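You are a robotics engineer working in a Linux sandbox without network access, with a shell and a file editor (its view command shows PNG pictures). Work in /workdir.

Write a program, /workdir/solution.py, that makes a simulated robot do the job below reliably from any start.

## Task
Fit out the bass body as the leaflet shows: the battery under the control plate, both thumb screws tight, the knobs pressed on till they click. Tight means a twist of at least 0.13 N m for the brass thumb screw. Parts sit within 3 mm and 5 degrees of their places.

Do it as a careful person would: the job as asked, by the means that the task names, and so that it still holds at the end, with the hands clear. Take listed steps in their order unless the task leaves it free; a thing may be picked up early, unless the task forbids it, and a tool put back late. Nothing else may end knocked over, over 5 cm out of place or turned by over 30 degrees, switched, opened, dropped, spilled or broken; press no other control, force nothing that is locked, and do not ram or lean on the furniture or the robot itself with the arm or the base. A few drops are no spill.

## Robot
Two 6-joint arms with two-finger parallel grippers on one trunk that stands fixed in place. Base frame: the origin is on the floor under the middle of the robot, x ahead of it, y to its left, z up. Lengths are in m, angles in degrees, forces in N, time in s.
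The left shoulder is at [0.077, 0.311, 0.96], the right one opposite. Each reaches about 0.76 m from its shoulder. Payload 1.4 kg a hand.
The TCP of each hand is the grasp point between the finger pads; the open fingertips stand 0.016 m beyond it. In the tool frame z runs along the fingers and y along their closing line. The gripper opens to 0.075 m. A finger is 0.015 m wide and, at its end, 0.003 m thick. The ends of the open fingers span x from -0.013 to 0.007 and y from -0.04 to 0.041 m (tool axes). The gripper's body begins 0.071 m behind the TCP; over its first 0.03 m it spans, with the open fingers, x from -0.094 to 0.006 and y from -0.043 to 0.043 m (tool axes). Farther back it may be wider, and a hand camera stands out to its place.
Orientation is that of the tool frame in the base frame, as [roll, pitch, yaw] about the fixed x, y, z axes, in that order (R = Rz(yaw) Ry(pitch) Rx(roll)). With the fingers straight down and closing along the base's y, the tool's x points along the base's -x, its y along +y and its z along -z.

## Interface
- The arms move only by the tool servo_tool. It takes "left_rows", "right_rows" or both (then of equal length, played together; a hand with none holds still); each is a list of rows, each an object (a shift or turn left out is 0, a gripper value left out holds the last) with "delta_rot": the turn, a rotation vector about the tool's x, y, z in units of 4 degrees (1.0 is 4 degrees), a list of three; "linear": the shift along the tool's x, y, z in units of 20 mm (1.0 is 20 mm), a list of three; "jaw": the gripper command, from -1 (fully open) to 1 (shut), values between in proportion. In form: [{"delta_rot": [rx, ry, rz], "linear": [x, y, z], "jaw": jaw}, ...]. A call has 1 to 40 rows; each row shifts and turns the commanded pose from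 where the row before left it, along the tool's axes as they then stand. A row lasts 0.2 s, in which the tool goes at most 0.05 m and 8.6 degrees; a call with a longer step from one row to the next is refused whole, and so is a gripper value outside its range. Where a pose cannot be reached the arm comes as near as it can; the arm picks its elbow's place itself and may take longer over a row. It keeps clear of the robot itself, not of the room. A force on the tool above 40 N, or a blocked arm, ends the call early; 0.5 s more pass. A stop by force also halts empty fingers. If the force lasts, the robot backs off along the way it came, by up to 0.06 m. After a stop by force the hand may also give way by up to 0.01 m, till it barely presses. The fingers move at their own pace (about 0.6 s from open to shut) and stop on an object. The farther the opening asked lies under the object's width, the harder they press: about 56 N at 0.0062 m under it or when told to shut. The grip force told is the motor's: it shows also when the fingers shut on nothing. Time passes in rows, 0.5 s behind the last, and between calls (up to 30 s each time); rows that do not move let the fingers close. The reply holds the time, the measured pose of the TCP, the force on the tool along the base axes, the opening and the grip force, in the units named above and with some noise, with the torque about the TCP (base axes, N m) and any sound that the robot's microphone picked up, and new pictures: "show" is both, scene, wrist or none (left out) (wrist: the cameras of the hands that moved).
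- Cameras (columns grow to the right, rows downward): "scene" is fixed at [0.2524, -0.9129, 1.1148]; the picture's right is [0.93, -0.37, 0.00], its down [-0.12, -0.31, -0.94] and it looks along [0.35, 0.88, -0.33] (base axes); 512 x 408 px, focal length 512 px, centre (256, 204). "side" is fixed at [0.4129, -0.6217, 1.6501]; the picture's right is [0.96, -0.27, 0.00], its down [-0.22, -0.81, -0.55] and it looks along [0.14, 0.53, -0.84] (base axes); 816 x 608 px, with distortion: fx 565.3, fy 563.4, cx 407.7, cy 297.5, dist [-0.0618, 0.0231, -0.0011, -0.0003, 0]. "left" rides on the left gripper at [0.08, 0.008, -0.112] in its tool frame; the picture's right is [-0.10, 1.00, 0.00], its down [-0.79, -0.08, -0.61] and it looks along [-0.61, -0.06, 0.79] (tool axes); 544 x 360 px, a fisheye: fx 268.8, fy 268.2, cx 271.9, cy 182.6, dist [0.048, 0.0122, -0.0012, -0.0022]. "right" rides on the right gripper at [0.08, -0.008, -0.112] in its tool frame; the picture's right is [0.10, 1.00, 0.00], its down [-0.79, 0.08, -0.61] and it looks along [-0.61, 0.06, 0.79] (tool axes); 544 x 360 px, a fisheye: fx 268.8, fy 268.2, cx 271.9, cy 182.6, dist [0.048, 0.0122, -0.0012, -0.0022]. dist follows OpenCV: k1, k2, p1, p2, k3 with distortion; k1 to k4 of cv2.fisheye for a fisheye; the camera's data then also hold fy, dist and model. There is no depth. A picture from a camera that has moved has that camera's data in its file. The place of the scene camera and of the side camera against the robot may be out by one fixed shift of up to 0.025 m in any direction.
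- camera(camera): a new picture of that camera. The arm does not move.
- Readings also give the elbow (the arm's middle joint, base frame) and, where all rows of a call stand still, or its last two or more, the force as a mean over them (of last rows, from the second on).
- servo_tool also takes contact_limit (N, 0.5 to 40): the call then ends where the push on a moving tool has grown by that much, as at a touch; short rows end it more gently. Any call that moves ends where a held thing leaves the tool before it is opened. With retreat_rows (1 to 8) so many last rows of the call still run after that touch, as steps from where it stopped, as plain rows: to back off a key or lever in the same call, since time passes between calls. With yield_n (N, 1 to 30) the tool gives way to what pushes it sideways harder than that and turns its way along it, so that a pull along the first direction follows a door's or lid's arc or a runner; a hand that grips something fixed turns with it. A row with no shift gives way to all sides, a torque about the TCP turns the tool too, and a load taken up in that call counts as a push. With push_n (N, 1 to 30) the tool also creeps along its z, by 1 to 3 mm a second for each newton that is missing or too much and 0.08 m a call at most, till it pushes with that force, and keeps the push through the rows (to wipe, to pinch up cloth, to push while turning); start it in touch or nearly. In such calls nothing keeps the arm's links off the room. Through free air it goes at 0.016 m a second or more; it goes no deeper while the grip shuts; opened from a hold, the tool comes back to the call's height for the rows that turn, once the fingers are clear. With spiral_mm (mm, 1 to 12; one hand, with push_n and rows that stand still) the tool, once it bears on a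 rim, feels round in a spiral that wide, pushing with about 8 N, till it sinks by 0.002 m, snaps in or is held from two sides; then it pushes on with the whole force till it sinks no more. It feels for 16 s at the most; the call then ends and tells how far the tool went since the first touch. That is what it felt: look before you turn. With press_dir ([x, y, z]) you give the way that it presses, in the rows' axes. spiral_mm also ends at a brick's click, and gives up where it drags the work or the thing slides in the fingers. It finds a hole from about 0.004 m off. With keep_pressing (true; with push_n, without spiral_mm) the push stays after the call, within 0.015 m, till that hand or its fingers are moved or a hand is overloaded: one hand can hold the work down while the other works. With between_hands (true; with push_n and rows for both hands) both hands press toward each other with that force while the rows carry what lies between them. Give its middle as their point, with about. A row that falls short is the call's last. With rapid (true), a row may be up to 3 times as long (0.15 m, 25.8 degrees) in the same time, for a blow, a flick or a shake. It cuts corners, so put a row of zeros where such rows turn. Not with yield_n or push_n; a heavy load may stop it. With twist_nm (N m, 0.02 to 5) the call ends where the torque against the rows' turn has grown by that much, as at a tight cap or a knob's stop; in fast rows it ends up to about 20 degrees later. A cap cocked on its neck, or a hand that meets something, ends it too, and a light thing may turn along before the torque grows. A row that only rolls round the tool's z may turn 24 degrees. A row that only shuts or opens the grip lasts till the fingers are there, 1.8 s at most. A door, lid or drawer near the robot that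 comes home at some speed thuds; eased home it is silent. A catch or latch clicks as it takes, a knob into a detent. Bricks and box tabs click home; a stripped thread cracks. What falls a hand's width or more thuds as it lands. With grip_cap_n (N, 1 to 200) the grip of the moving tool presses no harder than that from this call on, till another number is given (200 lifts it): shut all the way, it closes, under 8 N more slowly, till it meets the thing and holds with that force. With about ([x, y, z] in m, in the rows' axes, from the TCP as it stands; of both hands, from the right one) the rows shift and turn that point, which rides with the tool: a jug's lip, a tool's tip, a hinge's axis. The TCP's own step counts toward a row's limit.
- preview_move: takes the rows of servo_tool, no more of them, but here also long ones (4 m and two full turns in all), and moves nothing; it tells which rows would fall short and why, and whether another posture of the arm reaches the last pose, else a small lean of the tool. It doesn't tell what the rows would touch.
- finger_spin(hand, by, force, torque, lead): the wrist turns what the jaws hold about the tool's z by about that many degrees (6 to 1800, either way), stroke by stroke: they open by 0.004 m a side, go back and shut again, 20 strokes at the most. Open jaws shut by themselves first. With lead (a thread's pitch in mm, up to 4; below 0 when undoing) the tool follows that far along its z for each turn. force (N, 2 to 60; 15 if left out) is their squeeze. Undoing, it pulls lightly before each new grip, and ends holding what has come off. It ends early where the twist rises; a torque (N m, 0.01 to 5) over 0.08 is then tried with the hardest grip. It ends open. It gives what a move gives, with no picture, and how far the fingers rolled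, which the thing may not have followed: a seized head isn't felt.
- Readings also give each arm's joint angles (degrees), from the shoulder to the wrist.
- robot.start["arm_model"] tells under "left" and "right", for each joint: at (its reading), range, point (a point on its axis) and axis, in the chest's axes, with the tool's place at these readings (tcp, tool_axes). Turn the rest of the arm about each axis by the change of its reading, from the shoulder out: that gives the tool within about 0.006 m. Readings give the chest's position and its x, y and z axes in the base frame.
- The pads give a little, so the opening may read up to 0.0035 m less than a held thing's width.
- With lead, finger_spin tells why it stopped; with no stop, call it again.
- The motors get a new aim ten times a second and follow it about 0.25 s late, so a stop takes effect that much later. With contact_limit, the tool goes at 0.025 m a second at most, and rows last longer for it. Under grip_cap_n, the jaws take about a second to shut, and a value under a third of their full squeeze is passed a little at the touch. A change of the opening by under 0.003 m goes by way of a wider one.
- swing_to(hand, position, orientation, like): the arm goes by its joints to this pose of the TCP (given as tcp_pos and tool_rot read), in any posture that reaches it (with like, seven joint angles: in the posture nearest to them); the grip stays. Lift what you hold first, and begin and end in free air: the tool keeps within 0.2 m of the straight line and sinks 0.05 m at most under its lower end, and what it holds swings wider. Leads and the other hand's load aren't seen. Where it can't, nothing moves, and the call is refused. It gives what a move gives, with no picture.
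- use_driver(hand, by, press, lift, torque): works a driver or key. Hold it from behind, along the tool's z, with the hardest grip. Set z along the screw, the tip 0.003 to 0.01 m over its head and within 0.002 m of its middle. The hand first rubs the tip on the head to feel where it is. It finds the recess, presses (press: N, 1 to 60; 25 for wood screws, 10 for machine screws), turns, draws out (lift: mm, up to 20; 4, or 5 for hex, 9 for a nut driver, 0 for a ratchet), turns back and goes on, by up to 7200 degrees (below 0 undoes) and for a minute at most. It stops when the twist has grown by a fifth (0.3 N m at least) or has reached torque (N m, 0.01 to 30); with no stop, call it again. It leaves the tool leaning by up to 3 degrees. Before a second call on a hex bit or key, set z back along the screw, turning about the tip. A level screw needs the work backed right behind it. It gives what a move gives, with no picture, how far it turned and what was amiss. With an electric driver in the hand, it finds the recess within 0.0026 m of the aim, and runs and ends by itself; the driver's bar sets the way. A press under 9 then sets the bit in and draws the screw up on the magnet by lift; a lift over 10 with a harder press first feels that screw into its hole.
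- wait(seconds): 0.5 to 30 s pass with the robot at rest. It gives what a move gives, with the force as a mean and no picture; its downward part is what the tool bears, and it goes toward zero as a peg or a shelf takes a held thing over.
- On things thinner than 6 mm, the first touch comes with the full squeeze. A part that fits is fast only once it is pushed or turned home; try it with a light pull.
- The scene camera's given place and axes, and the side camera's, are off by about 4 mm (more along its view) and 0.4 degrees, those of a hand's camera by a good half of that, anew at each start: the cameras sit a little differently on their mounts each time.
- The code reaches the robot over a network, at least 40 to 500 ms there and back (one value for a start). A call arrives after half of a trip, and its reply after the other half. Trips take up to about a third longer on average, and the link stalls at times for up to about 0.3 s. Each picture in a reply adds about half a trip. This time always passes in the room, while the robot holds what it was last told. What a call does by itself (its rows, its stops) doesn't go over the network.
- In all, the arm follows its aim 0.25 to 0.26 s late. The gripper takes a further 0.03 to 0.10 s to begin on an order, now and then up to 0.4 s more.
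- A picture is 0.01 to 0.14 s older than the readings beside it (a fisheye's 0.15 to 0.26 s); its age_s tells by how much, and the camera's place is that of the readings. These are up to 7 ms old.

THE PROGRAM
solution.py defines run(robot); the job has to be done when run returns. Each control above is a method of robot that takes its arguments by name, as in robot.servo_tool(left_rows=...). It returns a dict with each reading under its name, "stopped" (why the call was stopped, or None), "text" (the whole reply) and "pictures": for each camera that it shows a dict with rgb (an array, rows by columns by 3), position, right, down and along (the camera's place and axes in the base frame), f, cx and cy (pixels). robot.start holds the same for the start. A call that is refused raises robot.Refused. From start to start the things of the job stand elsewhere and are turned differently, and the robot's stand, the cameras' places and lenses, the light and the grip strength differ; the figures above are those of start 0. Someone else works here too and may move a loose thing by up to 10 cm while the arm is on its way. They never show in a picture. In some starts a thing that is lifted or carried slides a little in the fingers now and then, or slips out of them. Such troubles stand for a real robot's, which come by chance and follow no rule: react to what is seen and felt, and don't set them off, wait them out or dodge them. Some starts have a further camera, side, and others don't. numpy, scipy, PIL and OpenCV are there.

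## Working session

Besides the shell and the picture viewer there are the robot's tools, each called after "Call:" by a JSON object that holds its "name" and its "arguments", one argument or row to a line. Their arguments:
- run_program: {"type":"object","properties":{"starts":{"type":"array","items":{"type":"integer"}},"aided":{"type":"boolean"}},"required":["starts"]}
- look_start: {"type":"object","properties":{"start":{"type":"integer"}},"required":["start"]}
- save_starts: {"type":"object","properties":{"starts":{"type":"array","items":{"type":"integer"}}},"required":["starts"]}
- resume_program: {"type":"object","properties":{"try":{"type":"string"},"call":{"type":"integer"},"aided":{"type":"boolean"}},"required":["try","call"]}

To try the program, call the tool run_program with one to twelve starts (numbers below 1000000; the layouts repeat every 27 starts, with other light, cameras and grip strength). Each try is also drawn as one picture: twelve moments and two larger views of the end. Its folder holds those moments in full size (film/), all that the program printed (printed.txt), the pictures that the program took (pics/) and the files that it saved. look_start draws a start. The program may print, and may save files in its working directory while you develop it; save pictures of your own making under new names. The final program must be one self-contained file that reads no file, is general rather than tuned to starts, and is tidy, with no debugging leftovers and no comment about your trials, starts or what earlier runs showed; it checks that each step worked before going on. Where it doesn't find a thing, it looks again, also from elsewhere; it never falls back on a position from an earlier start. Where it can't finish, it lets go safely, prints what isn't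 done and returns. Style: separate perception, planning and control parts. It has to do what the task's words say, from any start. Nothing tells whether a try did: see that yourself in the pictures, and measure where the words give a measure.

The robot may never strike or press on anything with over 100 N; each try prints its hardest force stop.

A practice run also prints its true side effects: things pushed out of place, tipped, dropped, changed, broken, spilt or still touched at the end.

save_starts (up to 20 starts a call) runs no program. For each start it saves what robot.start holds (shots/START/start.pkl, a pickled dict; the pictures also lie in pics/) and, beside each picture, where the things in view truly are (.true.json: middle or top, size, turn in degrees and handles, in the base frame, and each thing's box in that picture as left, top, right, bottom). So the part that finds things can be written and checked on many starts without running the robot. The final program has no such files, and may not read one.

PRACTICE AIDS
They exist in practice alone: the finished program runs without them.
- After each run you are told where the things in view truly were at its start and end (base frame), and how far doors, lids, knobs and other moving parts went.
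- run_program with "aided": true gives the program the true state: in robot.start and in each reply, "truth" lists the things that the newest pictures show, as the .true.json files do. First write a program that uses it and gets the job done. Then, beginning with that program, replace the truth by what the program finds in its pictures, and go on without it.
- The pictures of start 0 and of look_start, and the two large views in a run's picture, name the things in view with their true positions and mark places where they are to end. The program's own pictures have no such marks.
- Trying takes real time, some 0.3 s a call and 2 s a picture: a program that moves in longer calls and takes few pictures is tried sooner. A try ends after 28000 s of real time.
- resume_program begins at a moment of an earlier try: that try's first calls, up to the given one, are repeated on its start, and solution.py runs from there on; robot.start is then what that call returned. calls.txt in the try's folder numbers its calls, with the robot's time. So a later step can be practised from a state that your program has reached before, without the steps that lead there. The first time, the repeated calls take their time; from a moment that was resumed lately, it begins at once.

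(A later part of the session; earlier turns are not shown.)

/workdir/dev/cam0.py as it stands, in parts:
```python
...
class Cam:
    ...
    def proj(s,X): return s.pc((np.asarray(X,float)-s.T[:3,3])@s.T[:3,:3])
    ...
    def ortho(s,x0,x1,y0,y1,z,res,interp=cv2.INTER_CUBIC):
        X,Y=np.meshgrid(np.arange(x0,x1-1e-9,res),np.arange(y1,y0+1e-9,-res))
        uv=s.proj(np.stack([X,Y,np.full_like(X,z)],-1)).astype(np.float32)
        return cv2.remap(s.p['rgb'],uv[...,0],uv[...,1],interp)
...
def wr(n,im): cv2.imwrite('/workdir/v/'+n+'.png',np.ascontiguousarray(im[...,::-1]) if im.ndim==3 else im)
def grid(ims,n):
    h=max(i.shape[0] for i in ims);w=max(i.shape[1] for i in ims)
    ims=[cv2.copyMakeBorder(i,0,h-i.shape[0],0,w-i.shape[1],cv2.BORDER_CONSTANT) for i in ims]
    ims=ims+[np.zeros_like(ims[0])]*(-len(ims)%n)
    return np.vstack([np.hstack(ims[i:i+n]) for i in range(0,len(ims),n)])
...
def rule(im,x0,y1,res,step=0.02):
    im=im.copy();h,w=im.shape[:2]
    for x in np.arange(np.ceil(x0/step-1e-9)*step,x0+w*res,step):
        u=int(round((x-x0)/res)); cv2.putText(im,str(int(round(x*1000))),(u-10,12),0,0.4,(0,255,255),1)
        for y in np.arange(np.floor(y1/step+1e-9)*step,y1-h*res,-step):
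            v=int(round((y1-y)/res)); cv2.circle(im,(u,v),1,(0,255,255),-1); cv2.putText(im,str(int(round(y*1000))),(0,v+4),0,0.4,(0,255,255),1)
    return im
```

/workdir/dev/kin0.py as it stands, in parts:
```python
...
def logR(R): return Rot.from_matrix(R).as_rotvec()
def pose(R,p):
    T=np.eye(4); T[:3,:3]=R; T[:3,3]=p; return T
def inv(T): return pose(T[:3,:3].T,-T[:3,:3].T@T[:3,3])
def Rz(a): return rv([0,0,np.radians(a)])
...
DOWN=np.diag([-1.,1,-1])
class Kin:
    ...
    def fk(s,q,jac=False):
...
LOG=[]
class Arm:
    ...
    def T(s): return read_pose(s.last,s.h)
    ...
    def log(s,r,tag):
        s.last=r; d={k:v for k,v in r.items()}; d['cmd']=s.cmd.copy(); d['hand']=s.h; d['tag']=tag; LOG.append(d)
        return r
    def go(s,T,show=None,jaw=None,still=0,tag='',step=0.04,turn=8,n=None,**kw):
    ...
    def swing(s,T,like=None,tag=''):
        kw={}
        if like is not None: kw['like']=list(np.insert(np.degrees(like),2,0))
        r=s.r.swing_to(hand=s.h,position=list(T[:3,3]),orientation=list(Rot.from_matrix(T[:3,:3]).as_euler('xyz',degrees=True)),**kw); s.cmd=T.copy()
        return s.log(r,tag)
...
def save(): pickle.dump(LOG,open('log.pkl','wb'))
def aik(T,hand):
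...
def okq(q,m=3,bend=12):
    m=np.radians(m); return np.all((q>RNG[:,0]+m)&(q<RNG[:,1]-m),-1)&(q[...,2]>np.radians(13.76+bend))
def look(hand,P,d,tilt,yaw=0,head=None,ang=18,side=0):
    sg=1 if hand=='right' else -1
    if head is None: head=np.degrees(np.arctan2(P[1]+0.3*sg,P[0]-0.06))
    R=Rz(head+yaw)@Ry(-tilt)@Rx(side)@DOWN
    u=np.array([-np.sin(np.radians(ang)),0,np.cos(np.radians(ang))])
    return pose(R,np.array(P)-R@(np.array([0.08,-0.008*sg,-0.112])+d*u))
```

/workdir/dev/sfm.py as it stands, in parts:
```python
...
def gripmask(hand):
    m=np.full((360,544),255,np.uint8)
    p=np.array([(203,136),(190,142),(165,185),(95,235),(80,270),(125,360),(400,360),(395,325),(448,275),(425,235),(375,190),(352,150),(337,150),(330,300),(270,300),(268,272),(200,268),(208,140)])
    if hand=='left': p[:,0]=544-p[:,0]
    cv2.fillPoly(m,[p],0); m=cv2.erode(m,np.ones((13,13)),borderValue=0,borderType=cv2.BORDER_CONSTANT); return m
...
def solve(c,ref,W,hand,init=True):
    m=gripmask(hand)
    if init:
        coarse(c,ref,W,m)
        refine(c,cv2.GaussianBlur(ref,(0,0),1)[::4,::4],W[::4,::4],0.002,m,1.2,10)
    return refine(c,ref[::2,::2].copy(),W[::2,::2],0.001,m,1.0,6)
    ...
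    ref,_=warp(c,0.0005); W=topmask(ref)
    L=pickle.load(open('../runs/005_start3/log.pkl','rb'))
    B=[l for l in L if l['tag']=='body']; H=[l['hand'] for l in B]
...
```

View /workdir/v/a.png

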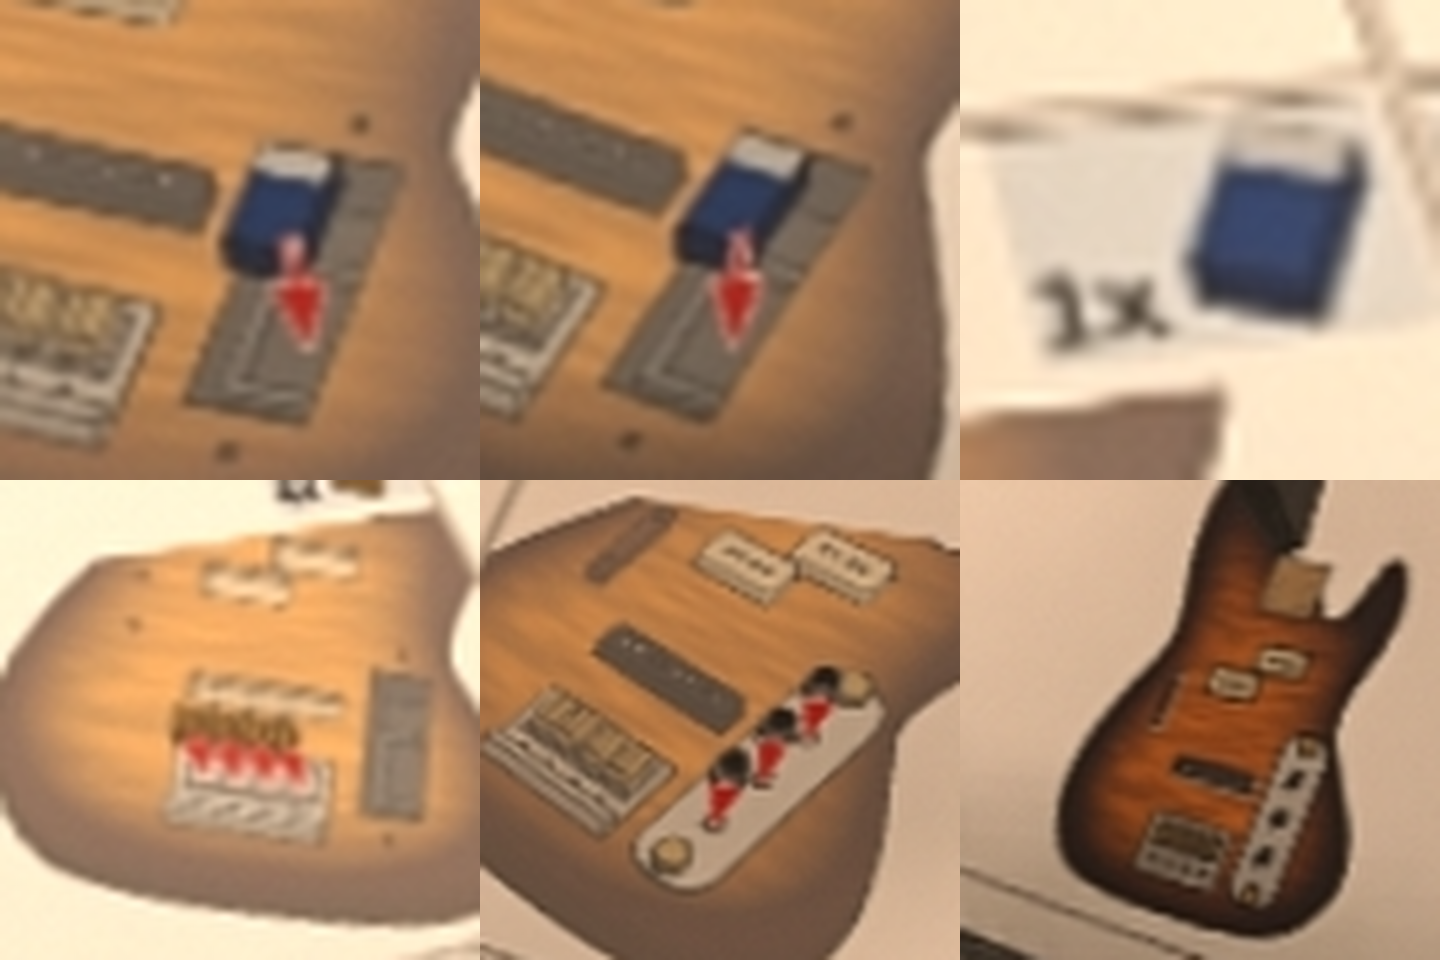

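View /workdir/v/b.png

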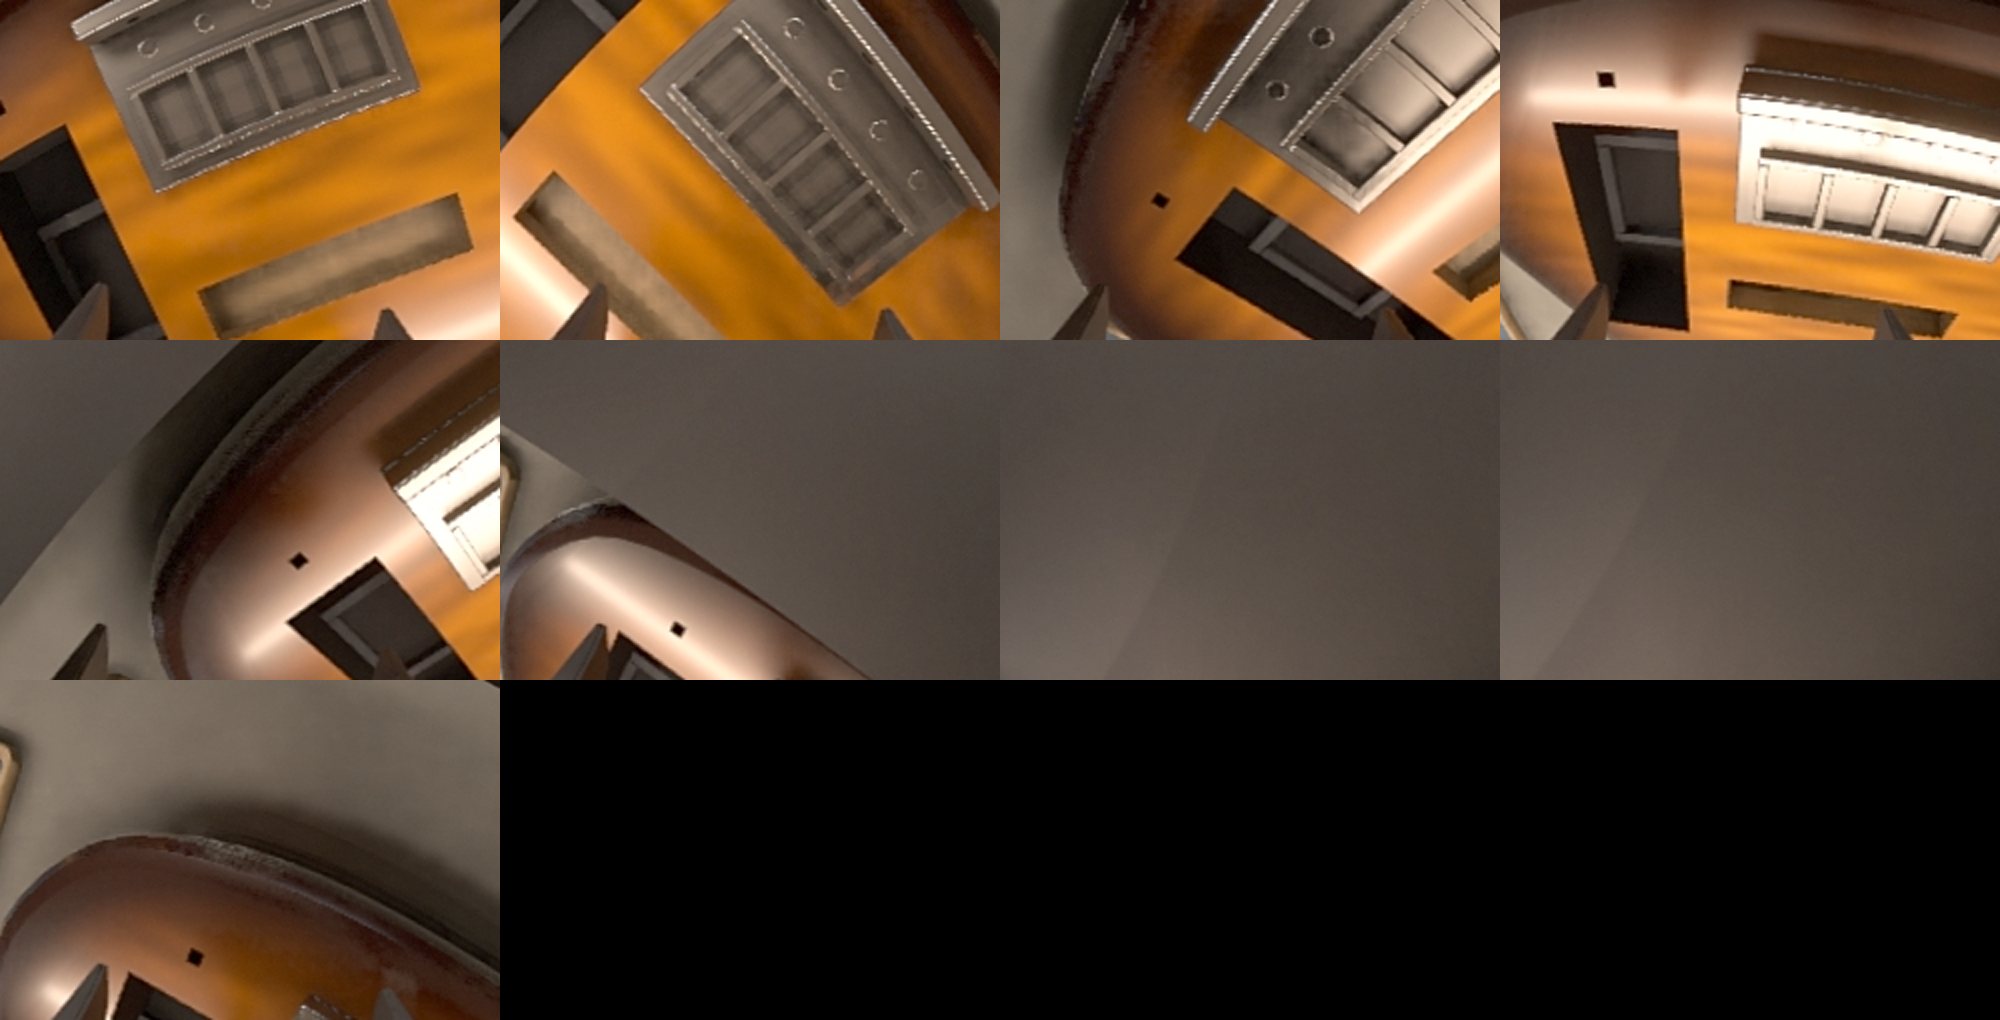

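```bash
cd /workdir/dev; python3 -c "
from cam0 import *; from kin0 import *
L=pickle.load(open('../runs/006_start3/log.pkl','rb'))
for l in L:
    h=l['hand'];print(l['tag'],np.round(l['cmd'][:3,3],3),l[h+'_tcp_pos'],l[h+'_wrist_force'],[t['centre'] for t in l['truth'] if 'body' in t['name']],[x for x in l['text'].split('\n') if not x.startswith(('left_','right_','chest','time')) and 'allow' not in x], np.round(l['pictures'][h]['position'],3) if l['pictures'] else '')
"
```

```text
 [0.3  0.42 0.95] [0.2994, 0.423, 0.9511] [-3.3, -2.8, -2.5] [[0.456, 0.038, 0.749]] [] 
leaf [ 0.749 -0.121  0.98 ] [0.7471, -0.119, 0.9851] [-14.4, -4.2, -2.8] [[0.456, 0.038, 0.749]] [] [ 0.62  -0.158  0.949]
leaf [ 0.765 -0.108  0.903] [0.7655, -0.1095, 0.9074] [5.5, 1.7, 1.0] [[0.456, 0.038, 0.749]] [] [ 0.639 -0.15   0.871]
leaf [ 0.732 -0.106  0.829] [0.7302, -0.1082, 0.8175] [7.2, 1.6, -1.4] [[0.456, 0.038, 0.749]] [] [ 0.599 -0.152  0.808]
leaf [ 0.733 -0.034  0.981] [0.7359, -0.0361, 0.9963] [-10.7, -5.0, -1.5] [[0.456, 0.038, 0.749]] [] [ 0.615 -0.09   0.956]
leaf [ 0.733 -0.021  0.904] [0.7318, -0.025, 0.8787] [15.9, 6.8, -2.0] [[0.456, 0.038, 0.749]] [] [ 0.609 -0.081  0.848]
leaf [ 0.725 -0.009  0.822] [0.7284, -0.0094, 0.8364] [3.0, 1.4, 0.9] [[0.456, 0.038, 0.749]] [] [ 0.61  -0.068  0.798]
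 [ 0.4  -0.1   0.92] [0.4019, -0.1027, 0.9156] [3.1, 1.8, 0.4] [[0.456, 0.038, 0.749]] [] 
body [0.327 0.027 0.815] [0.3283, 0.0246, 0.8179] [-2.1, -1.9, 1.2] [[0.456, 0.038, 0.749]] [] [0.282 0.042 0.947]
body [0.241 0.096 0.815] [0.301, 0.0809, 0.8048] [-4.8, -7.1, -2.1] [[0.456, 0.038, 0.749]] ['right hand out of reach, approached as far as the arm can: row 10 (row 10: joint 4 at its end (1 is at the shoulder); short by 0.007 m and 8.0 degrees)'] [0.259 0.031 0.927]
body [0.309 0.057 0.825] [0.2637, -0.0083, 0.8208] [1.1, 1.4, -0.2] [[0.456, 0.038, 0.749]] ['right hand out of reach, approached as far as the arm can: row 15 (row 15: joint 6 at its end (1 is at the shoulder); short by 0.004 m and 7.0 degrees)'] [0.218 0.082 0.916]
body [0.278 0.07  0.832] [0.2627, 0.0253, 0.828] [0.7, 1.2, 0.1] [[0.456, 0.038, 0.749]] [] [0.142 0.027 0.897]
body [ 0.364 -0.074  0.815] [0.2202, -0.0413, 0.8228] [-0.6, 0.0, -0.7] [[0.456, 0.038, 0.749]] ["right hand out of reach, approached as far as the arm can: row 7 (row 7: the arm would meet the robot's body; short by 0.006 m and 3.0 degrees)"] [0.148 0.017 0.926]
body [0.295 0.013 0.815] [0.1958, 0.0076, 0.8064] [1.0, -2.9, 0.8] [[0.456, 0.038, 0.749]] ["right hand out of reach, approached as far as the arm can: row 11 (row 11: the arm would meet the robot's body; short by 0.006 m and 8.0 degrees)"] [0.115 0.007 0.919]
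body [ 0.353 -0.041  0.815] [0.1856, -0.0082, 0.8029] [0.9, -0.7, -0.3] [[0.456, 0.038, 0.749]] ["right hand out of reach, approached as far as the arm can: row 5 (row 5: the arm would meet the robot's body; short by 0.004 m and 8.0 degrees)"] [0.09  0.026 0.898]
body [ 0.325 -0.021  0.815] [0.1814, -0.0061, 0.8034] [0.6, 1.4, -0.4] [[0.456, 0.038, 0.749]] ["right hand out of reach, approached as far as the arm can: row 2 (row 2: the arm would meet the robot's body; short by 0.004 m and 7.0 degrees)"] [0.082 0.011 0.899]
body [0.405 0.149 0.827] [0.2702, 0.0104, 0.7943] [-13.0, -5.4, 15.9] [[0.495, 0.046, 0.749]] [] [0.211 0.022 0.92 ]
 [ 0.35 -0.42  0.92] [0.0821, -0.1579, 0.9592] [1.5, 1.1, 1.5] [[0.495, 0.046, 0.749]] ['right hand out of reach, approached as far as the arm can: row 11 (row 11: joint 4 at its end (1 is at the shoulder); short by 0.022 m and 2.0 degrees)'] 
leaf [0.749 0.116 0.98 ] [0.7436, 0.1187, 0.9729] [-10.6, 3.6, -2.1] [[0.495, 0.046, 0.749]] [] [0.616 0.16  0.939]
leaf [0.765 0.103 0.903] [0.7634, 0.1068, 0.9031] [-7.8, 3.1, 1.5] [[0.495, 0.046, 0.749]] [] [0.637 0.148 0.868]
leaf [0.732 0.102 0.829] [0.7345, 0.1044, 0.8288] [4.5, -0.7, 0.0] [[0.495, 0.046, 0.749]] [] [0.604 0.149 0.816]
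leaf [0.768 0.206 0.98 ] [0.7669, 0.2088, 0.9813] [-6.1, 0.4, -2.1] [[0.495, 0.046, 0.749]] [] [0.636 0.233 0.945]
leaf [0.765 0.202 0.903] [0.7643, 0.2063, 0.905] [8.9, -2.0, -0.9] [[0.495, 0.046, 0.749]] [] [0.634 0.231 0.868]
leaf [0.732 0.202 0.829] [0.7352, 0.2055, 0.835] [-0.1, 0.6, 1.3] [[0.495, 0.046, 0.749]] [] [0.6   0.231 0.821]
 [0.4  0.1  0.92] [0.4024, 0.1016, 0.9179] [-4.2, 2.9, -2.3] [[0.495, 0.046, 0.749]] [] 
 [0.35 0.42 0.92] [0.3482, 0.4223, 0.9228] [-6.6, -3.1, -1.6] [[0.495, 0.046, 0.749]] [] 
```

```bash
cd /workdir/dev; cat > geo.py <<'E'
from sfm import *
ref,W,CT,sc=pickle.load(open('ref.pkl','rb'))
L=pickle.load(open('../runs/005_start3/log.pkl','rb'))
B=[l for l in L if l['tag']=='body']; H=[l['hand'] for l in B]
C=[Cam(l['pictures'][l['hand']],T) for l,T in zip(B,CT)]
L=pickle.load(open('../runs/006_start3/log.pkl','rb'))
for l in [l for l in L if l['tag']=='body'][:4]:
    c=Cam(l['pictures']['right']); c.T=inv(pose(Rz(-1),[0.336,0.046,0.765]))@c.T
    if solve(c,ref,W,'right')>0.85: C.append(c);H.append('right')
M={h:gripmask(h) for h in set(H)}
def stack(G,vis=None):
    I=[];Wt=[]
    for c,h in zip(C,H):
        uv=c.proj(G).astype(np.float32)
        im=cv2.remap(c.p['rgb'].astype(np.float32),uv[...,0],uv[...,1],cv2.INTER_CUBIC); m=cv2.remap(M[h],uv[...,0],uv[...,1],0)>0
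        if vis is not None:
            o=c.T[:3,3]; P=G+(o-G)*(-G[...,2:]/(o[2]-G[...,2:])); m&=(P[...,0]>vis[0])&(P[...,0]<vis[1])&(P[...,1]>vis[2])&(P[...,1]<vis[3])
        I.append(im);Wt.append(m*(0.2/np.linalg.norm(G-c.T[:3,3],axis=-1))**4)
    return np.array(I),np.array(Wt)
def gxy(x0,x1,y0,y1,z,res):
    X,Y=np.meshgrid(np.arange(x0,x1-1e-9,res),np.arange(y1,y0+1e-9,-res)); return np.stack([X,Y,0*X+z],-1)
def avg(G,vis=None):
    I,w=stack(G,vis); return (I*w[...,None]).sum(0)/(w.sum(0)[...,None]+1e-9)
def sharp(im):
    g=np.gradient(cv2.GaussianBlur(im.mean(-1),(0,0),1)); return np.mean(g[0]**2+g[1]**2)
def edges(p,x0,res,n):
    g=np.abs(np.gradient(p)); from scipy.signal import find_peaks
    k=find_peaks(g,distance=4)[0]; k=np.sort(k[np.argsort(-g[k])[:n]])
    return (x0+res*(k+0.5*(g[k-1]-g[k+1])/(g[k-1]-2*g[k]+g[k+1])))*1000
E
python3 -c "
from geo import *
r=0.0002
for n,(x0,x1,y0,y1) in dict(long=(-10,11,-48,48),A=(78,108,-7,49),B=(111,140,-49,7),cav=(-81,35,-104.5,-64.5),h1=(-99.5,-94.5,-87,-82),h2=(49,54,-87,-82)).items():
    x0,x1,y0,y1=np.array([x0-3,x1+3,y0-3,y1+3])/1000
    im=avg(gxy(x0,x1,y0,y1,0,r)); 
    for f in (im[...,0]-im[...,2],im[...,0]):
        ex=edges(f[21:-21].mean(0),x0,r,2);ey=edges(f[:,21:-21].mean(1),y1,-r,2); print(n,ex.mean().round(2),ey.mean().round(2),np.diff(ex),np.diff(ey))
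zs=np.arange(0,0.014,0.0005); print('bridge',[(round(float(z)*1000,1),round(float(sharp(avg(gxy(-0.075,-0.058,-0.035,0.035,z,0.0003)))),2)) for z in zs])
zs=np.arange(-0.04,-0.01,0.001); V=(-0.079,0.033,-0.1025,-0.0665); print('holder',[(round(float(z)*1000,1),round(float(sharp(avg(gxy(-0.06,0.015,-0.097,-0.072,z,0.0003),V))),3)) for z in zs])
"
```

```text
long 0.12 0.08 [21.14] [-95.5]
long 0.12 0.07 [20.99] [-95.45]
A 92.79 21.19 [29.15] [-56.34]
A 92.81 21.18 [29.1] [-56.23]
B 125.49 -21.16 [29.2] [-56.26]
B 125.53 -21.13 [29.04] [-56.15]
cav -22.95 -84.46 [115.76] [-39.7]
cav -22.91 -84.47 [116.07] [-39.96]
h1 -97.22 -84.45 [4.56] [-4.43]
h1 -97.19 -84.45 [5.02] [-4.91]
h2 51.33 -84.45 [4.47] [-4.49]
h2 51.36 -84.46 [4.91] [-4.94]
bridge [(0.0, 6.82), (0.5, 6.74), (1.0, 6.24), (1.5, 5.98), (2.0, 6.31), (2.5, 6.85), (3.0, 7.14), (3.5, 6.99), (4.0, 6.32), (4.5, 5.46), (5.0, 5.25), (5.5, 6.65), (6.0, 9.82), (6.5, 13.45), (7.0, 15.72), (7.5, 15.81), (8.0, 14.3), (8.5, 12.26), (9.0, 10.54), (9.5, 9.31), (10.0, 8.53), (10.5, 7.99), (11.0, 7.49), (11.5, 7.11), (12.0, 6.94), (12.5, 7.02), (13.0, 7.23), (13.5, 7.4)]
holder [(-40.0, 0.495), (-39.0, 0.493), (-38.0, 0.508), (-37.0, 0.508), (-36.0, 0.507), (-35.0, 0.544), (-34.0, 0.655), (-33.0, 0.803), (-32.0, 0.997), (-31.0, 1.366), (-30.0, 1.718), (-29.0, 2.31), (-28.0, 2.474), (-27.0, 1.797), (-26.0, 1.312), (-25.0, 1.019), (-24.0, 0.941), (-23.0, 0.902), (-22.0, 0.802), (-21.0, 0.653), (-20.0, 0.581), (-19.0, 0.512), (-18.0, 0.448), (-17.0, 0.384), (-16.0, 0.369), (-15.0, 0.394), (-14.0, 0.401), (-13.0, 0.392), (-12.0, 0.403), (-11.0, 0.397)]
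```

```bash
cd /workdir/dev; python3 -c "
from geo import *
r=0.0002
def show(x0,x1,y0,y1,z,vis=None,g=1):
    im=avg(gxy(x0,x1,y0,y1,z,r),vis); return im,rule(np.clip(im*g,0,255).astype(np.uint8),x0,y1,r,0.01)
V=(-0.079,0.033,-0.1025,-0.0665)
a,A=show(-0.115,-0.04,-0.055,0.055,0.0072,None,1.5)
print(edges(a[:,210:280].mean((1,2)),0.055,-r,10),edges(a[100:450,150:].mean((0,2)),-0.085,r,7))
b,Bb=show(-0.062,0.018,-0.11,-0.06,-0.0283,V,4)
print(edges(b[25:-25,100:300].mean((1,2)),-0.065,-r,4),edges(b[80:170].mean((0,2)),-0.062,r,4))
c,Cc=show(-0.115,-0.04,-0.055,0.055,0.0165,None,1.5)
_,D=show(0.025,0.105,0.07,0.10,0.0)
_,E=show(0.025,0.105,0.07,0.10,0.008)
wr('a',grid([A,Cc,np.vstack([Bb,D,E])],3))
for n,(x0,x1,y0,y1),zs,v in (('pin',(0.036,0.044,0.081,0.089),np.arange(0.004,0.013,0.001),None),('lip',(-0.112,-0.098,-0.04,0.04),np.arange(0.008,0.022,0.001),None),('floor',(0.075,0.11,0.01,0.03),np.arange(-0.018,-0.004,0.001),(0.080,0.1055,-0.005,0.047)),('neck',(0.18,0.22,-0.025,0.025),np.arange(-0.022,-0.010,0.001),None)):
    print(n,[(round(float(z)*1000,1),round(float(sharp(avg(gxy(x0,x1,y0,y1,z,0.0003),v))),2)) for z in zs])
"
```

```text
[ 37.37  20.3   18.17   1.37  -0.95 -16.37 -17.73 -20.09 -36.95 -39.25] [-84.07 -80.33 -77.66 -54.06 -51.74 -48.82 -47.66]
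[ -70.22  -77.49  -98.7  -104.02] [-53.84 -48.41   2.61   7.97]
pin [(4.0, 40.4), (5.0, 35.86), (6.0, 32.89), (7.0, 37.01), (8.0, 33.21), (9.0, 19.63), (10.0, 11.87), (11.0, 9.18), (12.0, 7.26)]
lip [(8.0, 19.72), (9.0, 13.45), (10.0, 20.15), (11.0, 25.75), (12.0, 31.36), (13.0, 41.43), (14.0, 44.73), (15.0, 40.8), (16.0, 42.34), (17.0, 34.97), (18.0, 27.81), (19.0, 28.18), (20.0, 25.15), (21.0, 26.0)]
floor [(-18.0, 3.56), (-17.0, 4.36), (-16.0, 4.91), (-15.0, 5.39), (-14.0, 5.94), (-13.0, 6.42), (-12.0, 6.7), (-11.0, 20.75), (-10.0, 20.95), (-9.0, 20.42), (-8.0, 20.36), (-7.0, 20.23), (-6.0, 20.34), (-5.0, 20.29)]
neck [(-22.0, 1.07), (-21.0, 1.17), (-20.0, 1.4), (-19.0, 1.93), (-18.0, 3.17), (-17.0, 5.23), (-16.0, 7.09), (-15.0, 6.96), (-14.0, 4.95), (-13.0, 3.0), (-12.0, 1.97), (-11.0, 1.52)]
```

View /workdir/v/a.png

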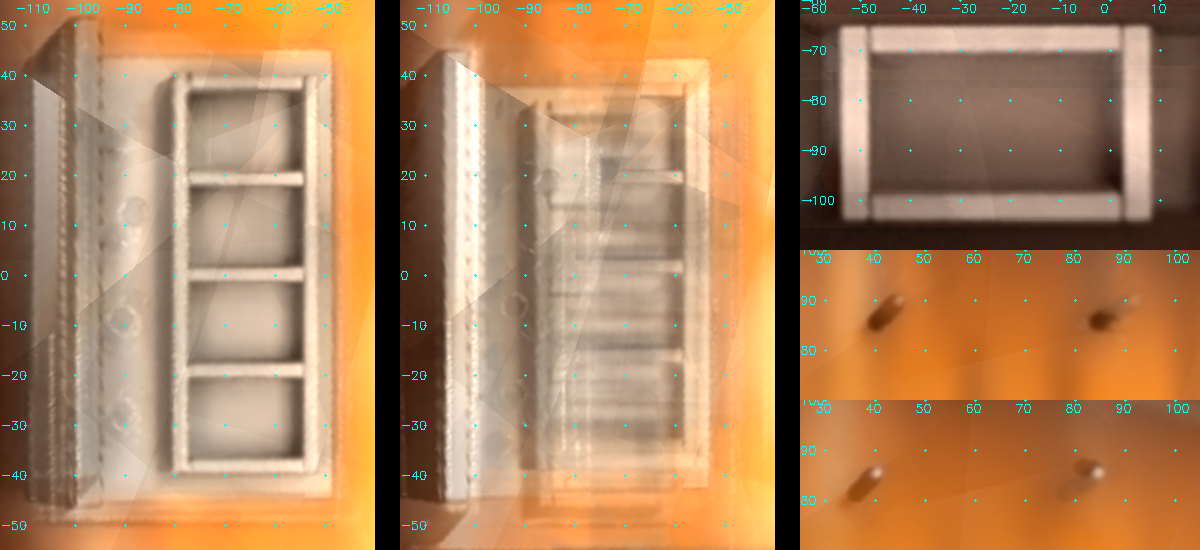

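```bash
cd /workdir; cat >> dev/kin0.py <<'E'
def jgo(a,T,show=None,tag='',still=1,**kw):
    q0=aik(a.cmd,a.h);q1=aik(T,a.h)
    n=int(max(np.degrees(np.abs(q1-q0)).sum()/9,np.linalg.norm(T[:3,3]-a.cmd[:3,3])/0.025,np.degrees(np.linalg.norm(logR(T[:3,:3].T@a.cmd[:3,:3])))/4.5))+3
    s=0.5-0.5*np.cos(np.pi*np.arange(1,n)/n)
    P=[a.cmd]+[a.k.fk(q0+(q1-q0)*x) for x in s]+[T]
    for p,x in zip(P[1:-1],s): p[2,3]=max(p[2,3],min(a.cmd[2,3],T[2,3]))
    rows=[{'linear':list((inv(A)@B)[:3,3]/0.02),'delta_rot':list(np.degrees(logR((inv(A)@B)[:3,:3]))/4)} for A,B in zip(P,P[1:])]+[{}]*still
    t=time.time()
    while len(rows)>40:
        a.r.servo_tool(**{a.h+'_rows':rows[:40]}); rows=rows[40:]
    r=a.r.servo_tool(**{a.h+'_rows':rows},**({'show':show} if show else {}),**kw); a.cmd=T.copy(); a.log(r,tag); LOG[-1]['real']=(time.time()-t,len(rows))
    if 'out of reach' in r['text'] or r['stopped'] or np.linalg.norm(a.T[:3,3]-T[:3,3])>0.02:
        print('SHORT',tag,r['text'][-200:]); a.swing(a.T)
    return r
E
cat dev/kin0.py > solution.py; cat >> solution.py <<'E'
def run(robot):
    np.set_printoptions(suppress=True,linewidth=200)
    th=robot.start['truth']; bc=np.array([t for t in th if 'body' in t['name']][0]['centre'])
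    rng=np.random.default_rng(int(bc[0]*1000)); t0=time.time()
    A={h:Arm(robot,h) for h in('left','right')}
    try:
      for h,sg in(('left',-1),('right',1)): jgo(A[h],pose(DOWN,[0.3,-0.45*sg,0.95]))
      for h,sg in(('left',-1),('right',1)):
        a=A[h]; n=0
        while n<32:
            P=[rng.uniform(0.3,bc[0]+0.1),bc[1]-sg*rng.uniform(0.0,0.36),0.73]
            T=look(h,P,rng.uniform(0.19,0.3),rng.uniform(-25,45),rng.uniform(-100,100),side=rng.uniform(-20,20))
            if not okq(aik(T,h),6,20) or T[2,3]<0.81 or T[0,3]>bc[0]+0.12: continue
            G=np.array([[0.09,0,-0.112],[-0.1,0,-0.07]])@T[:3,:3].T+T[:3,3]
            if G[:,0].min()<0.22 or G[:,2].min()<0.83: continue
            if np.linalg.norm(logR(T[:3,:3].T@a.cmd[:3,:3]))>1.8: continue
            jgo(a,T,show='wrist',tag='cal'); n+=1
        T=pose(DOWN,[bc[0]-0.17,bc[1]+0.085,0.83]) if h=='left' else pose(DOWN,[bc[0]-0.17,bc[1]-0.12,0.83])
        jgo(a,T)
        for j in (0,1): a.go(T,jaw=j,still=4,show='wrist',tag='jaw')
        T=T.copy();T[2,3]=0.80; a.go(T,step=0.01)
        for dz in [-0.003]*14+[0.003]*10:
            T=T.copy();T[2,3]+=dz; t=time.time(); a.go(T,tag='touch'); LOG[-1]['real']=(time.time()-t,1)
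        T=T.copy();T[2,3]=0.85; a.go(T,jaw=-1)
        jgo(a,pose(DOWN,[0.3,-0.45*sg,0.95]))
    finally: save(); print(t0,time.time())
E
```

```text
(no output)
```

Call:
{"name": "run_program", "arguments": {
  "starts": [0,9,20,14],
  "aided": true
}}

```text
start 0: the program ran to its end; ended at 416 s after 127 calls; force stops 0; side effects: none; picture: runs/007_start0/film.png
truly, at the start (base frame, m): sunburst bass body middle [0.603, 0.045, 0.749], turned 0.0 degrees; long black pickup middle [0.639, 0.312, 0.737], turned -1.0 degrees; short cream pickup middle [0.505, 0.364, 0.737], turned 141.0 degrees; short cream pickup middle [0.362, 0.333, 0.732], turned -152.0 degrees; brass saddle middle [0.369, 0.455, 0.727], turned 95.0 degrees; brass saddle middle [0.551, 0.486, 0.728], turned -134.0 degrees; brass saddle middle [0.482, 0.273, 0.732], turned 81.0 degrees; brass saddle middle [0.723, 0.317, 0.727], turned 153.0 degrees; rosewood thumb rest middle [0.403, -0.41, 0.728], turned 74.0 degrees; blue block battery middle [0.558, -0.255, 0.733], turned 96.0 degrees; control plate middle [0.663, -0.247, 0.742], turned -90.0 degrees; brass thumb screw middle [0.453, -0.137, 0.73], turned -180.0 degrees; brass thumb screw middle [0.762, -0.271, 0.73], turned -43.0 degrees; black control knob middle [0.34, -0.201, 0.729], turned 42.0 degrees; black control knob middle [0.603, -0.252, 0.734], turned -154.0 degrees; black control knob middle [0.454, -0.414, 0.729], turned -4.0 degrees
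truly, at the end (base frame, m): sunburst bass body middle [0.603, 0.045, 0.749], turned 0.0 degrees; long black pickup middle [0.639, 0.312, 0.737], turned -1.0 degrees; short cream pickup middle [0.505, 0.364, 0.737], turned 141.0 degrees; short cream pickup middle [0.362, 0.333, 0.732], turned -152.0 degrees; brass saddle middle [0.369, 0.455, 0.727], turned 95.0 degrees; brass saddle middle [0.551, 0.486, 0.728], turned -134.0 degrees; brass saddle middle [0.482, 0.273, 0.732], turned 81.0 degrees; brass saddle middle [0.723, 0.317, 0.727], turned 153.0 degrees; rosewood thumb rest middle [0.403, -0.41, 0.728], turned 74.0 degrees; blue block battery middle [0.558, -0.255, 0.733], turned 96.0 degrees; control plate middle [0.663, -0.247, 0.742], turned -90.0 degrees; brass thumb screw middle [0.453, -0.137, 0.73], turned -180.0 degrees; brass thumb screw middle [0.762, -0.271, 0.73], turned -43.0 degrees; black control knob middle [0.34, -0.201, 0.729], turned 42.0 degrees; black control knob middle [0.603, -0.252, 0.734], turned -154.0 degrees; black control knob middle [0.454, -0.414, 0.729], turned -4.0 degrees
1797947545.4314768 1797947932.715221

start 9: the program ran to its end; ended at 391 s after 126 calls; force stops 0; side effects: none; picture: runs/007_start9/film.png
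truly, at the start (base frame, m): sunburst bass body middle [0.511, -0.058, 0.749], turned -3.0 degrees; long black pickup middle [0.51, 0.195, 0.737], turned 0.0 degrees; short cream pickup middle [0.66, 0.222, 0.732], turned -111.0 degrees; short cream pickup middle [0.255, 0.241, 0.732], turned 44.0 degrees; brass saddle middle [0.42, 0.249, 0.732], turned -3.0 degrees; brass saddle middle [0.3, 0.327, 0.727], turned 104.0 degrees; brass saddle middle [0.24, 0.166, 0.727], turned -86.0 degrees; brass saddle middle [0.363, 0.367, 0.727], turned 9.0 degrees; rosewood thumb rest middle [0.628, -0.336, 0.728], turned 62.0 degrees; blue block battery middle [0.483, -0.302, 0.733], turned -90.0 degrees; control plate middle [0.563, -0.347, 0.742], turned -90.0 degrees; brass thumb screw middle [0.238, -0.302, 0.73], turned -101.0 degrees; brass thumb screw middle [0.302, -0.465, 0.73], turned -165.0 degrees; black control knob middle [0.274, -0.259, 0.729], turned 91.0 degrees; black control knob middle [0.464, -0.42, 0.734], turned 66.0 degrees; black control knob middle [0.372, -0.507, 0.729], turned 82.0 degrees
truly, at the end (base frame, m): sunburst bass body middle [0.511, -0.058, 0.749], turned -3.0 degrees; long black pickup middle [0.51, 0.195, 0.737], turned 0.0 degrees; short cream pickup middle [0.66, 0.222, 0.732], turned -111.0 degrees; short cream pickup middle [0.255, 0.241, 0.732], turned 44.0 degrees; brass saddle middle [0.42, 0.249, 0.732], turned -3.0 degrees; brass saddle middle [0.3, 0.327, 0.727], turned 104.0 degrees; brass saddle middle [0.24, 0.166, 0.727], turned -86.0 degrees; brass saddle middle [0.363, 0.367, 0.727], turned 9.0 degrees; rosewood thumb rest middle [0.628, -0.336, 0.728], turned 62.0 degrees; blue block battery middle [0.45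, -0.377, 0.733], turned -93.0 degrees; control plate middle [0.563, -0.347, 0.742], turned -90.0 degrees; brass thumb screw middle [0.238, -0.302, 0.73], turned -101.0 degrees; brass thumb screw middle [0.302, -0.465, 0.73], turned -165.0 degrees; black control knob middle [0.274, -0.259, 0.729], turned 91.0 degrees; black control knob middle [0.464, -0.42, 0.734], turned 66.0 degrees; black control knob middle [0.372, -0.507, 0.729], turned 82.0 degrees
1797947551.0228455 1797947922.8902032

start 20: the program ran to its end; ended at 409 s after 128 calls; force stops 0; side effects: none; picture: runs/007_start20/film.png
truly, at the start (base frame, m): sunburst bass body middle [0.456, 0.088, 0.749], turned -2.0 degrees; long black pickup middle [0.41, 0.412, 0.737], turned 5.0 degrees; short cream pickup middle [0.304, 0.359, 0.737], turned -60.0 degrees; short cream pickup middle [0.664, 0.34, 0.732], turned -47.0 degrees; brass saddle middle [0.46, 0.362, 0.732], turned -123.0 degrees; brass saddle middle [0.206, 0.377, 0.727], turned 7.0 degrees; brass saddle middle [0.505, 0.449, 0.732], turned -91.0 degrees; brass saddle middle [0.269, 0.496, 0.727], turned -135.0 degrees; rosewood thumb rest middle [0.6, -0.108, 0.728], turned 4.0 degrees; blue block battery middle [0.496, -0.35, 0.728], turned -179.0 degrees; control plate middle [0.578, -0.244, 0.735], turned 85.0 degrees; brass thumb screw middle [0.409, -0.15, 0.735], turned 149.0 degrees; brass thumb screw middle [0.283, -0.344, 0.73], turned 38.0 degrees; black control knob middle [0.423, -0.363, 0.729], turned -41.0 degrees; black control knob middle [0.185, -0.208, 0.729], turned 151.0 degrees; black control knob middle [0.356, -0.134, 0.734], turned 127.0 degrees
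truly, at the end (base frame, m): sunburst bass body middle [0.456, 0.088, 0.749], turned -2.0 degrees; long black pickup middle [0.41, 0.412, 0.737], turned 5.0 degrees; short cream pickup middle [0.304, 0.359, 0.737], turned -60.0 degrees; short cream pickup middle [0.664, 0.34, 0.732], turned -47.0 degrees; brass saddle middle [0.46, 0.362, 0.732], turned -123.0 degrees; brass saddle middle [0.206, 0.377, 0.727], turned 7.0 degrees; brass saddle middle [0.505, 0.449, 0.732], turned -91.0 degrees; brass saddle middle [0.269, 0.496, 0.727], turned -135.0 degrees; rosewood thumb rest middle [0.6, -0.108, 0.728], turned 4.0 degrees; blue block battery middle [0.496, -0.35, 0.728], turned -179.0 degrees; control plate middle [0.578, -0.244, 0.735], turned 85.0 degrees; brass thumb screw middle [0.382, -0.196, 0.735], turned 154.0 degrees; brass thumb screw middle [0.283, -0.344, 0.73], turned 38.0 degrees; black control knob middle [0.423, -0.363, 0.729], turned -41.0 degrees; black control knob middle [0.185, -0.208, 0.729], turned 151.0 degrees; black control knob middle [0.356, -0.134, 0.734], turned 127.0 degrees
1797947549.6057456 1797947928.1644645

start 14: the program ran to its end; ended at 405 s after 126 calls; force stops 0; side effects: none; picture: runs/007_start14/film.png
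truly, at the start (base frame, m): sunburst bass body middle [0.553, -0.105, 0.749], turned 0.0 degrees; long black pickup middle [0.7, 0.13, 0.732], turned 22.0 degrees; short cream pickup middle [0.304, 0.158, 0.732], turned -77.0 degrees; short cream pickup middle [0.588, 0.145, 0.737], turned 144.0 degrees; brass saddle middle [0.297, 0.094, 0.727], turned 162.0 degrees; brass saddle middle [0.501, 0.165, 0.732], turned -37.0 degrees; brass saddle middle [0.485, 0.321, 0.727], turned -154.0 degrees; brass saddle middle [0.298, 0.215, 0.727], turned -22.0 degrees; rosewood thumb rest middle [0.67, -0.479, 0.728], turned -77.0 degrees; blue block battery middle [0.523, -0.461, 0.733], turned 177.0 degrees; control plate middle [0.53, -0.351, 0.741], turned 29.0 degrees; brass thumb screw middle [0.298, -0.416, 0.73], turned 179.0 degrees; brass thumb screw middle [0.334, -0.295, 0.73], turned 126.0 degrees; black control knob middle [0.474, -0.471, 0.734], turned 92.0 degrees; black control knob middle [0.374, -0.365, 0.734], turned -118.0 degrees; black control knob middle [0.366, -0.53, 0.729], turned 68.0 degrees
truly, at the end (base frame, m): sunburst bass body middle [0.553, -0.105, 0.749], turned 0.0 degrees; long black pickup middle [0.7, 0.13, 0.732], turned 22.0 degrees; short cream pickup middle [0.304, 0.158, 0.732], turned -77.0 degrees; short cream pickup middle [0.588, 0.145, 0.737], turned 144.0 degrees; brass saddle middle [0.297, 0.094, 0.727], turned 162.0 degrees; brass saddle middle [0.501, 0.165, 0.732], turned -37.0 degrees; brass saddle middle [0.485, 0.321, 0.727], turned -154.0 degrees; brass saddle middle [0.298, 0.215, 0.727], turned -22.0 degrees; rosewood thumb rest middle [0.67, -0.479, 0.728], turned -77.0 degrees; blue block battery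 middle [0.523, -0.461, 0.733], turned 177.0 degrees; control plate middle [0.53, -0.351, 0.741], turned 29.0 degrees; brass thumb screw middle [0.298, -0.416, 0.73], turned 179.0 degrees; brass thumb screw middle [0.334, -0.295, 0.73], turned 126.0 degrees; black control knob middle [0.474, -0.471, 0.734], turned 92.0 degrees; black control knob middle [0.374, -0.365, 0.734], turned -118.0 degrees; black control knob middle [0.366, -0.53, 0.729], turned 68.0 degrees
1797947549.9518006 1797947925.4215171
```

```bash
ls /workdir/runs
```

```text
002_start1
004_start3
005_start3
006_start3
007_start0
007_start14
007_start20
007_start9
```

```bash
cd /workdir/dev; python3 -c "
from sfm import *
for n in (0,):
  L=pickle.load(open(f'../runs/007_start{n}/log.pkl','rb'))
  R=np.array([l['real'] for l in L if l['tag']=='cal']); print(np.polyfit(R[:,1],R[:,0],1), np.mean([l['real'][0] for l in L if l['tag']=='touch']))
  for l in L:
    h=l['hand']
    if l['tag']=='touch' and h=='left': print(h,round(l['cmd'][2,3]*1000),(np.array(l[h+'_tcp_pos'])-l['cmd'][:3,3]*[1,1,0])*1000,l[h+'_wrist_force'],np.degrees(np.radians(np.array(l[h+'_joint angles'])[J])-aik(l['cmd'],h)))
d=pickle.load(open('../shots/1/start.pkl','rb'))
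d0=pickle.load(open('../shots/8/start.pkl','rb'))
wr('a',grid([rule(Cam(d['pictures']['side']).ortho(0.15,1.05,-0.7,0.65,0.725,0.0014),0.15,0.65,0.0014,0.1),rule(Cam(d0['pictures']['side']).ortho(0.25,1.15,-0.65,0.7,0.725,0.0014),0.25,0.7,0.0014,0.1)],2))
"
```

```text
[0.06 3.7 ] 0.7497794032096863
left 797 [  3.    0.8 800.3] [-0.3, 0.8, 0.8] [-0.28 -0.17 -0.43  0.1  -0.2  -0.38]
left 794 [  3.1   1.2 797.1] [0.3, -0.1, 0.8] [-0.38 -0.05 -0.65  0.3  -0.2  -0.38]
left 791 [  2.2   1.2 794. ] [-4.3, 1.1, 1.0] [-0.38 -0.24 -0.26  0.2  -0.2  -0.38]
left 788 [  2.4   1.  791.6] [-0.9, 1.1, 0.6] [-0.28 -0.23 -0.36  0.29 -0.2  -0.38]
left 785 [  2.9   0.6 788.4] [-1.1, 0.2, 0.9] [-0.28 -0.13 -0.55  0.28 -0.2  -0.38]
left 782 [  2.9   0.6 784.3] [1.7, -0.4, 0.5] [-0.28 -0.13 -0.33 -0.04 -0.2  -0.38]
left 779 [  3.3   1.3 781.7] [0.8, 0.4, 0.9] [-0.38 -0.14 -0.5   0.14 -0.2  -0.38]
left 776 [  2.    0.8 778.2] [-6.6, 2.4, 2.6] [-0.28 -0.15 -0.27  0.12 -0.2  -0.38]
left 773 [  2.7   0.7 777.2] [-2.8, 1.6, 3.1] [-0.28 -0.37 -0.42  0.29 -0.2  -0.38]
left 770 [  3.    1.1 776.9] [-4.0, 1.8, 3.3] [-0.38 -0.69 -0.57  0.66 -0.2  -0.38]
left 767 [  3.1   1.  776.8] [-1.7, 0.9, 3.7] [-0.38 -1.02 -0.71  1.13 -0.2  -0.38]
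left 764 [  3.2   0.9 776.8] [0.1, 0.4, 5.1] [-0.38 -1.25 -0.84  1.59 -0.2  -0.38]
left 761 [  3.1   1.  776.6] [-2.6, 1.0, 6.3] [-0.38 -1.59 -0.96  1.95 -0.2  -0.38]
left 758 [  3.2   1.1 776.3] [-2.2, 1.0, 7.4] [-0.38 -1.93 -0.97  2.4  -0.2  -0.38]
left 761 [  3.3   1.1 776.7] [0.8, 0.2, 6.1] [-0.38 -1.59 -0.96  2.05 -0.2  -0.38]
left 764 [  3.3   1.1 776.9] [0.9, 0.3, 6.2] [-0.38 -1.25 -0.84  1.59 -0.2  -0.38]
left 767 [  3.2   1.2 777.2] [0.5, -0.5, 3.6] [-0.38 -1.02 -0.71  1.13 -0.2  -0.38]
left 770 [  3.4   1.5 777.2] [1.0, 0.1, 4.4] [-0.38 -0.69 -0.57  0.76 -0.2  -0.38]
left 773 [  3.3   1.6 777.5] [1.0, -0.3, 1.5] [-0.38 -0.37 -0.42  0.39 -0.2  -0.38]
left 776 [  2.5   0.9 777.8] [-0.4, 0.4, 0.8] [-0.28 -0.05 -0.27  0.02 -0.2  -0.38]
left 779 [  2.3   1.5 778.3] [0.5, -0.5, -0.2] [-0.38  0.16 -0.1  -0.36 -0.2  -0.38]
left 782 [  0.9   2.1 779.6] [-1.5, 0.3, -0.3] [-0.38  0.47 -0.13 -0.24 -0.2  -0.38]
left 785 [  0.1   2.3 780. ] [0.6, -1.2, -0.9] [-0.38  0.67  0.05 -0.42 -0.2  -0.38]
left 788 [ -0.7   1.9 783.5] [0.5, 0.5, -2.6] [-0.28  0.57  0.14 -0.41 -0.2  -0.38]
```

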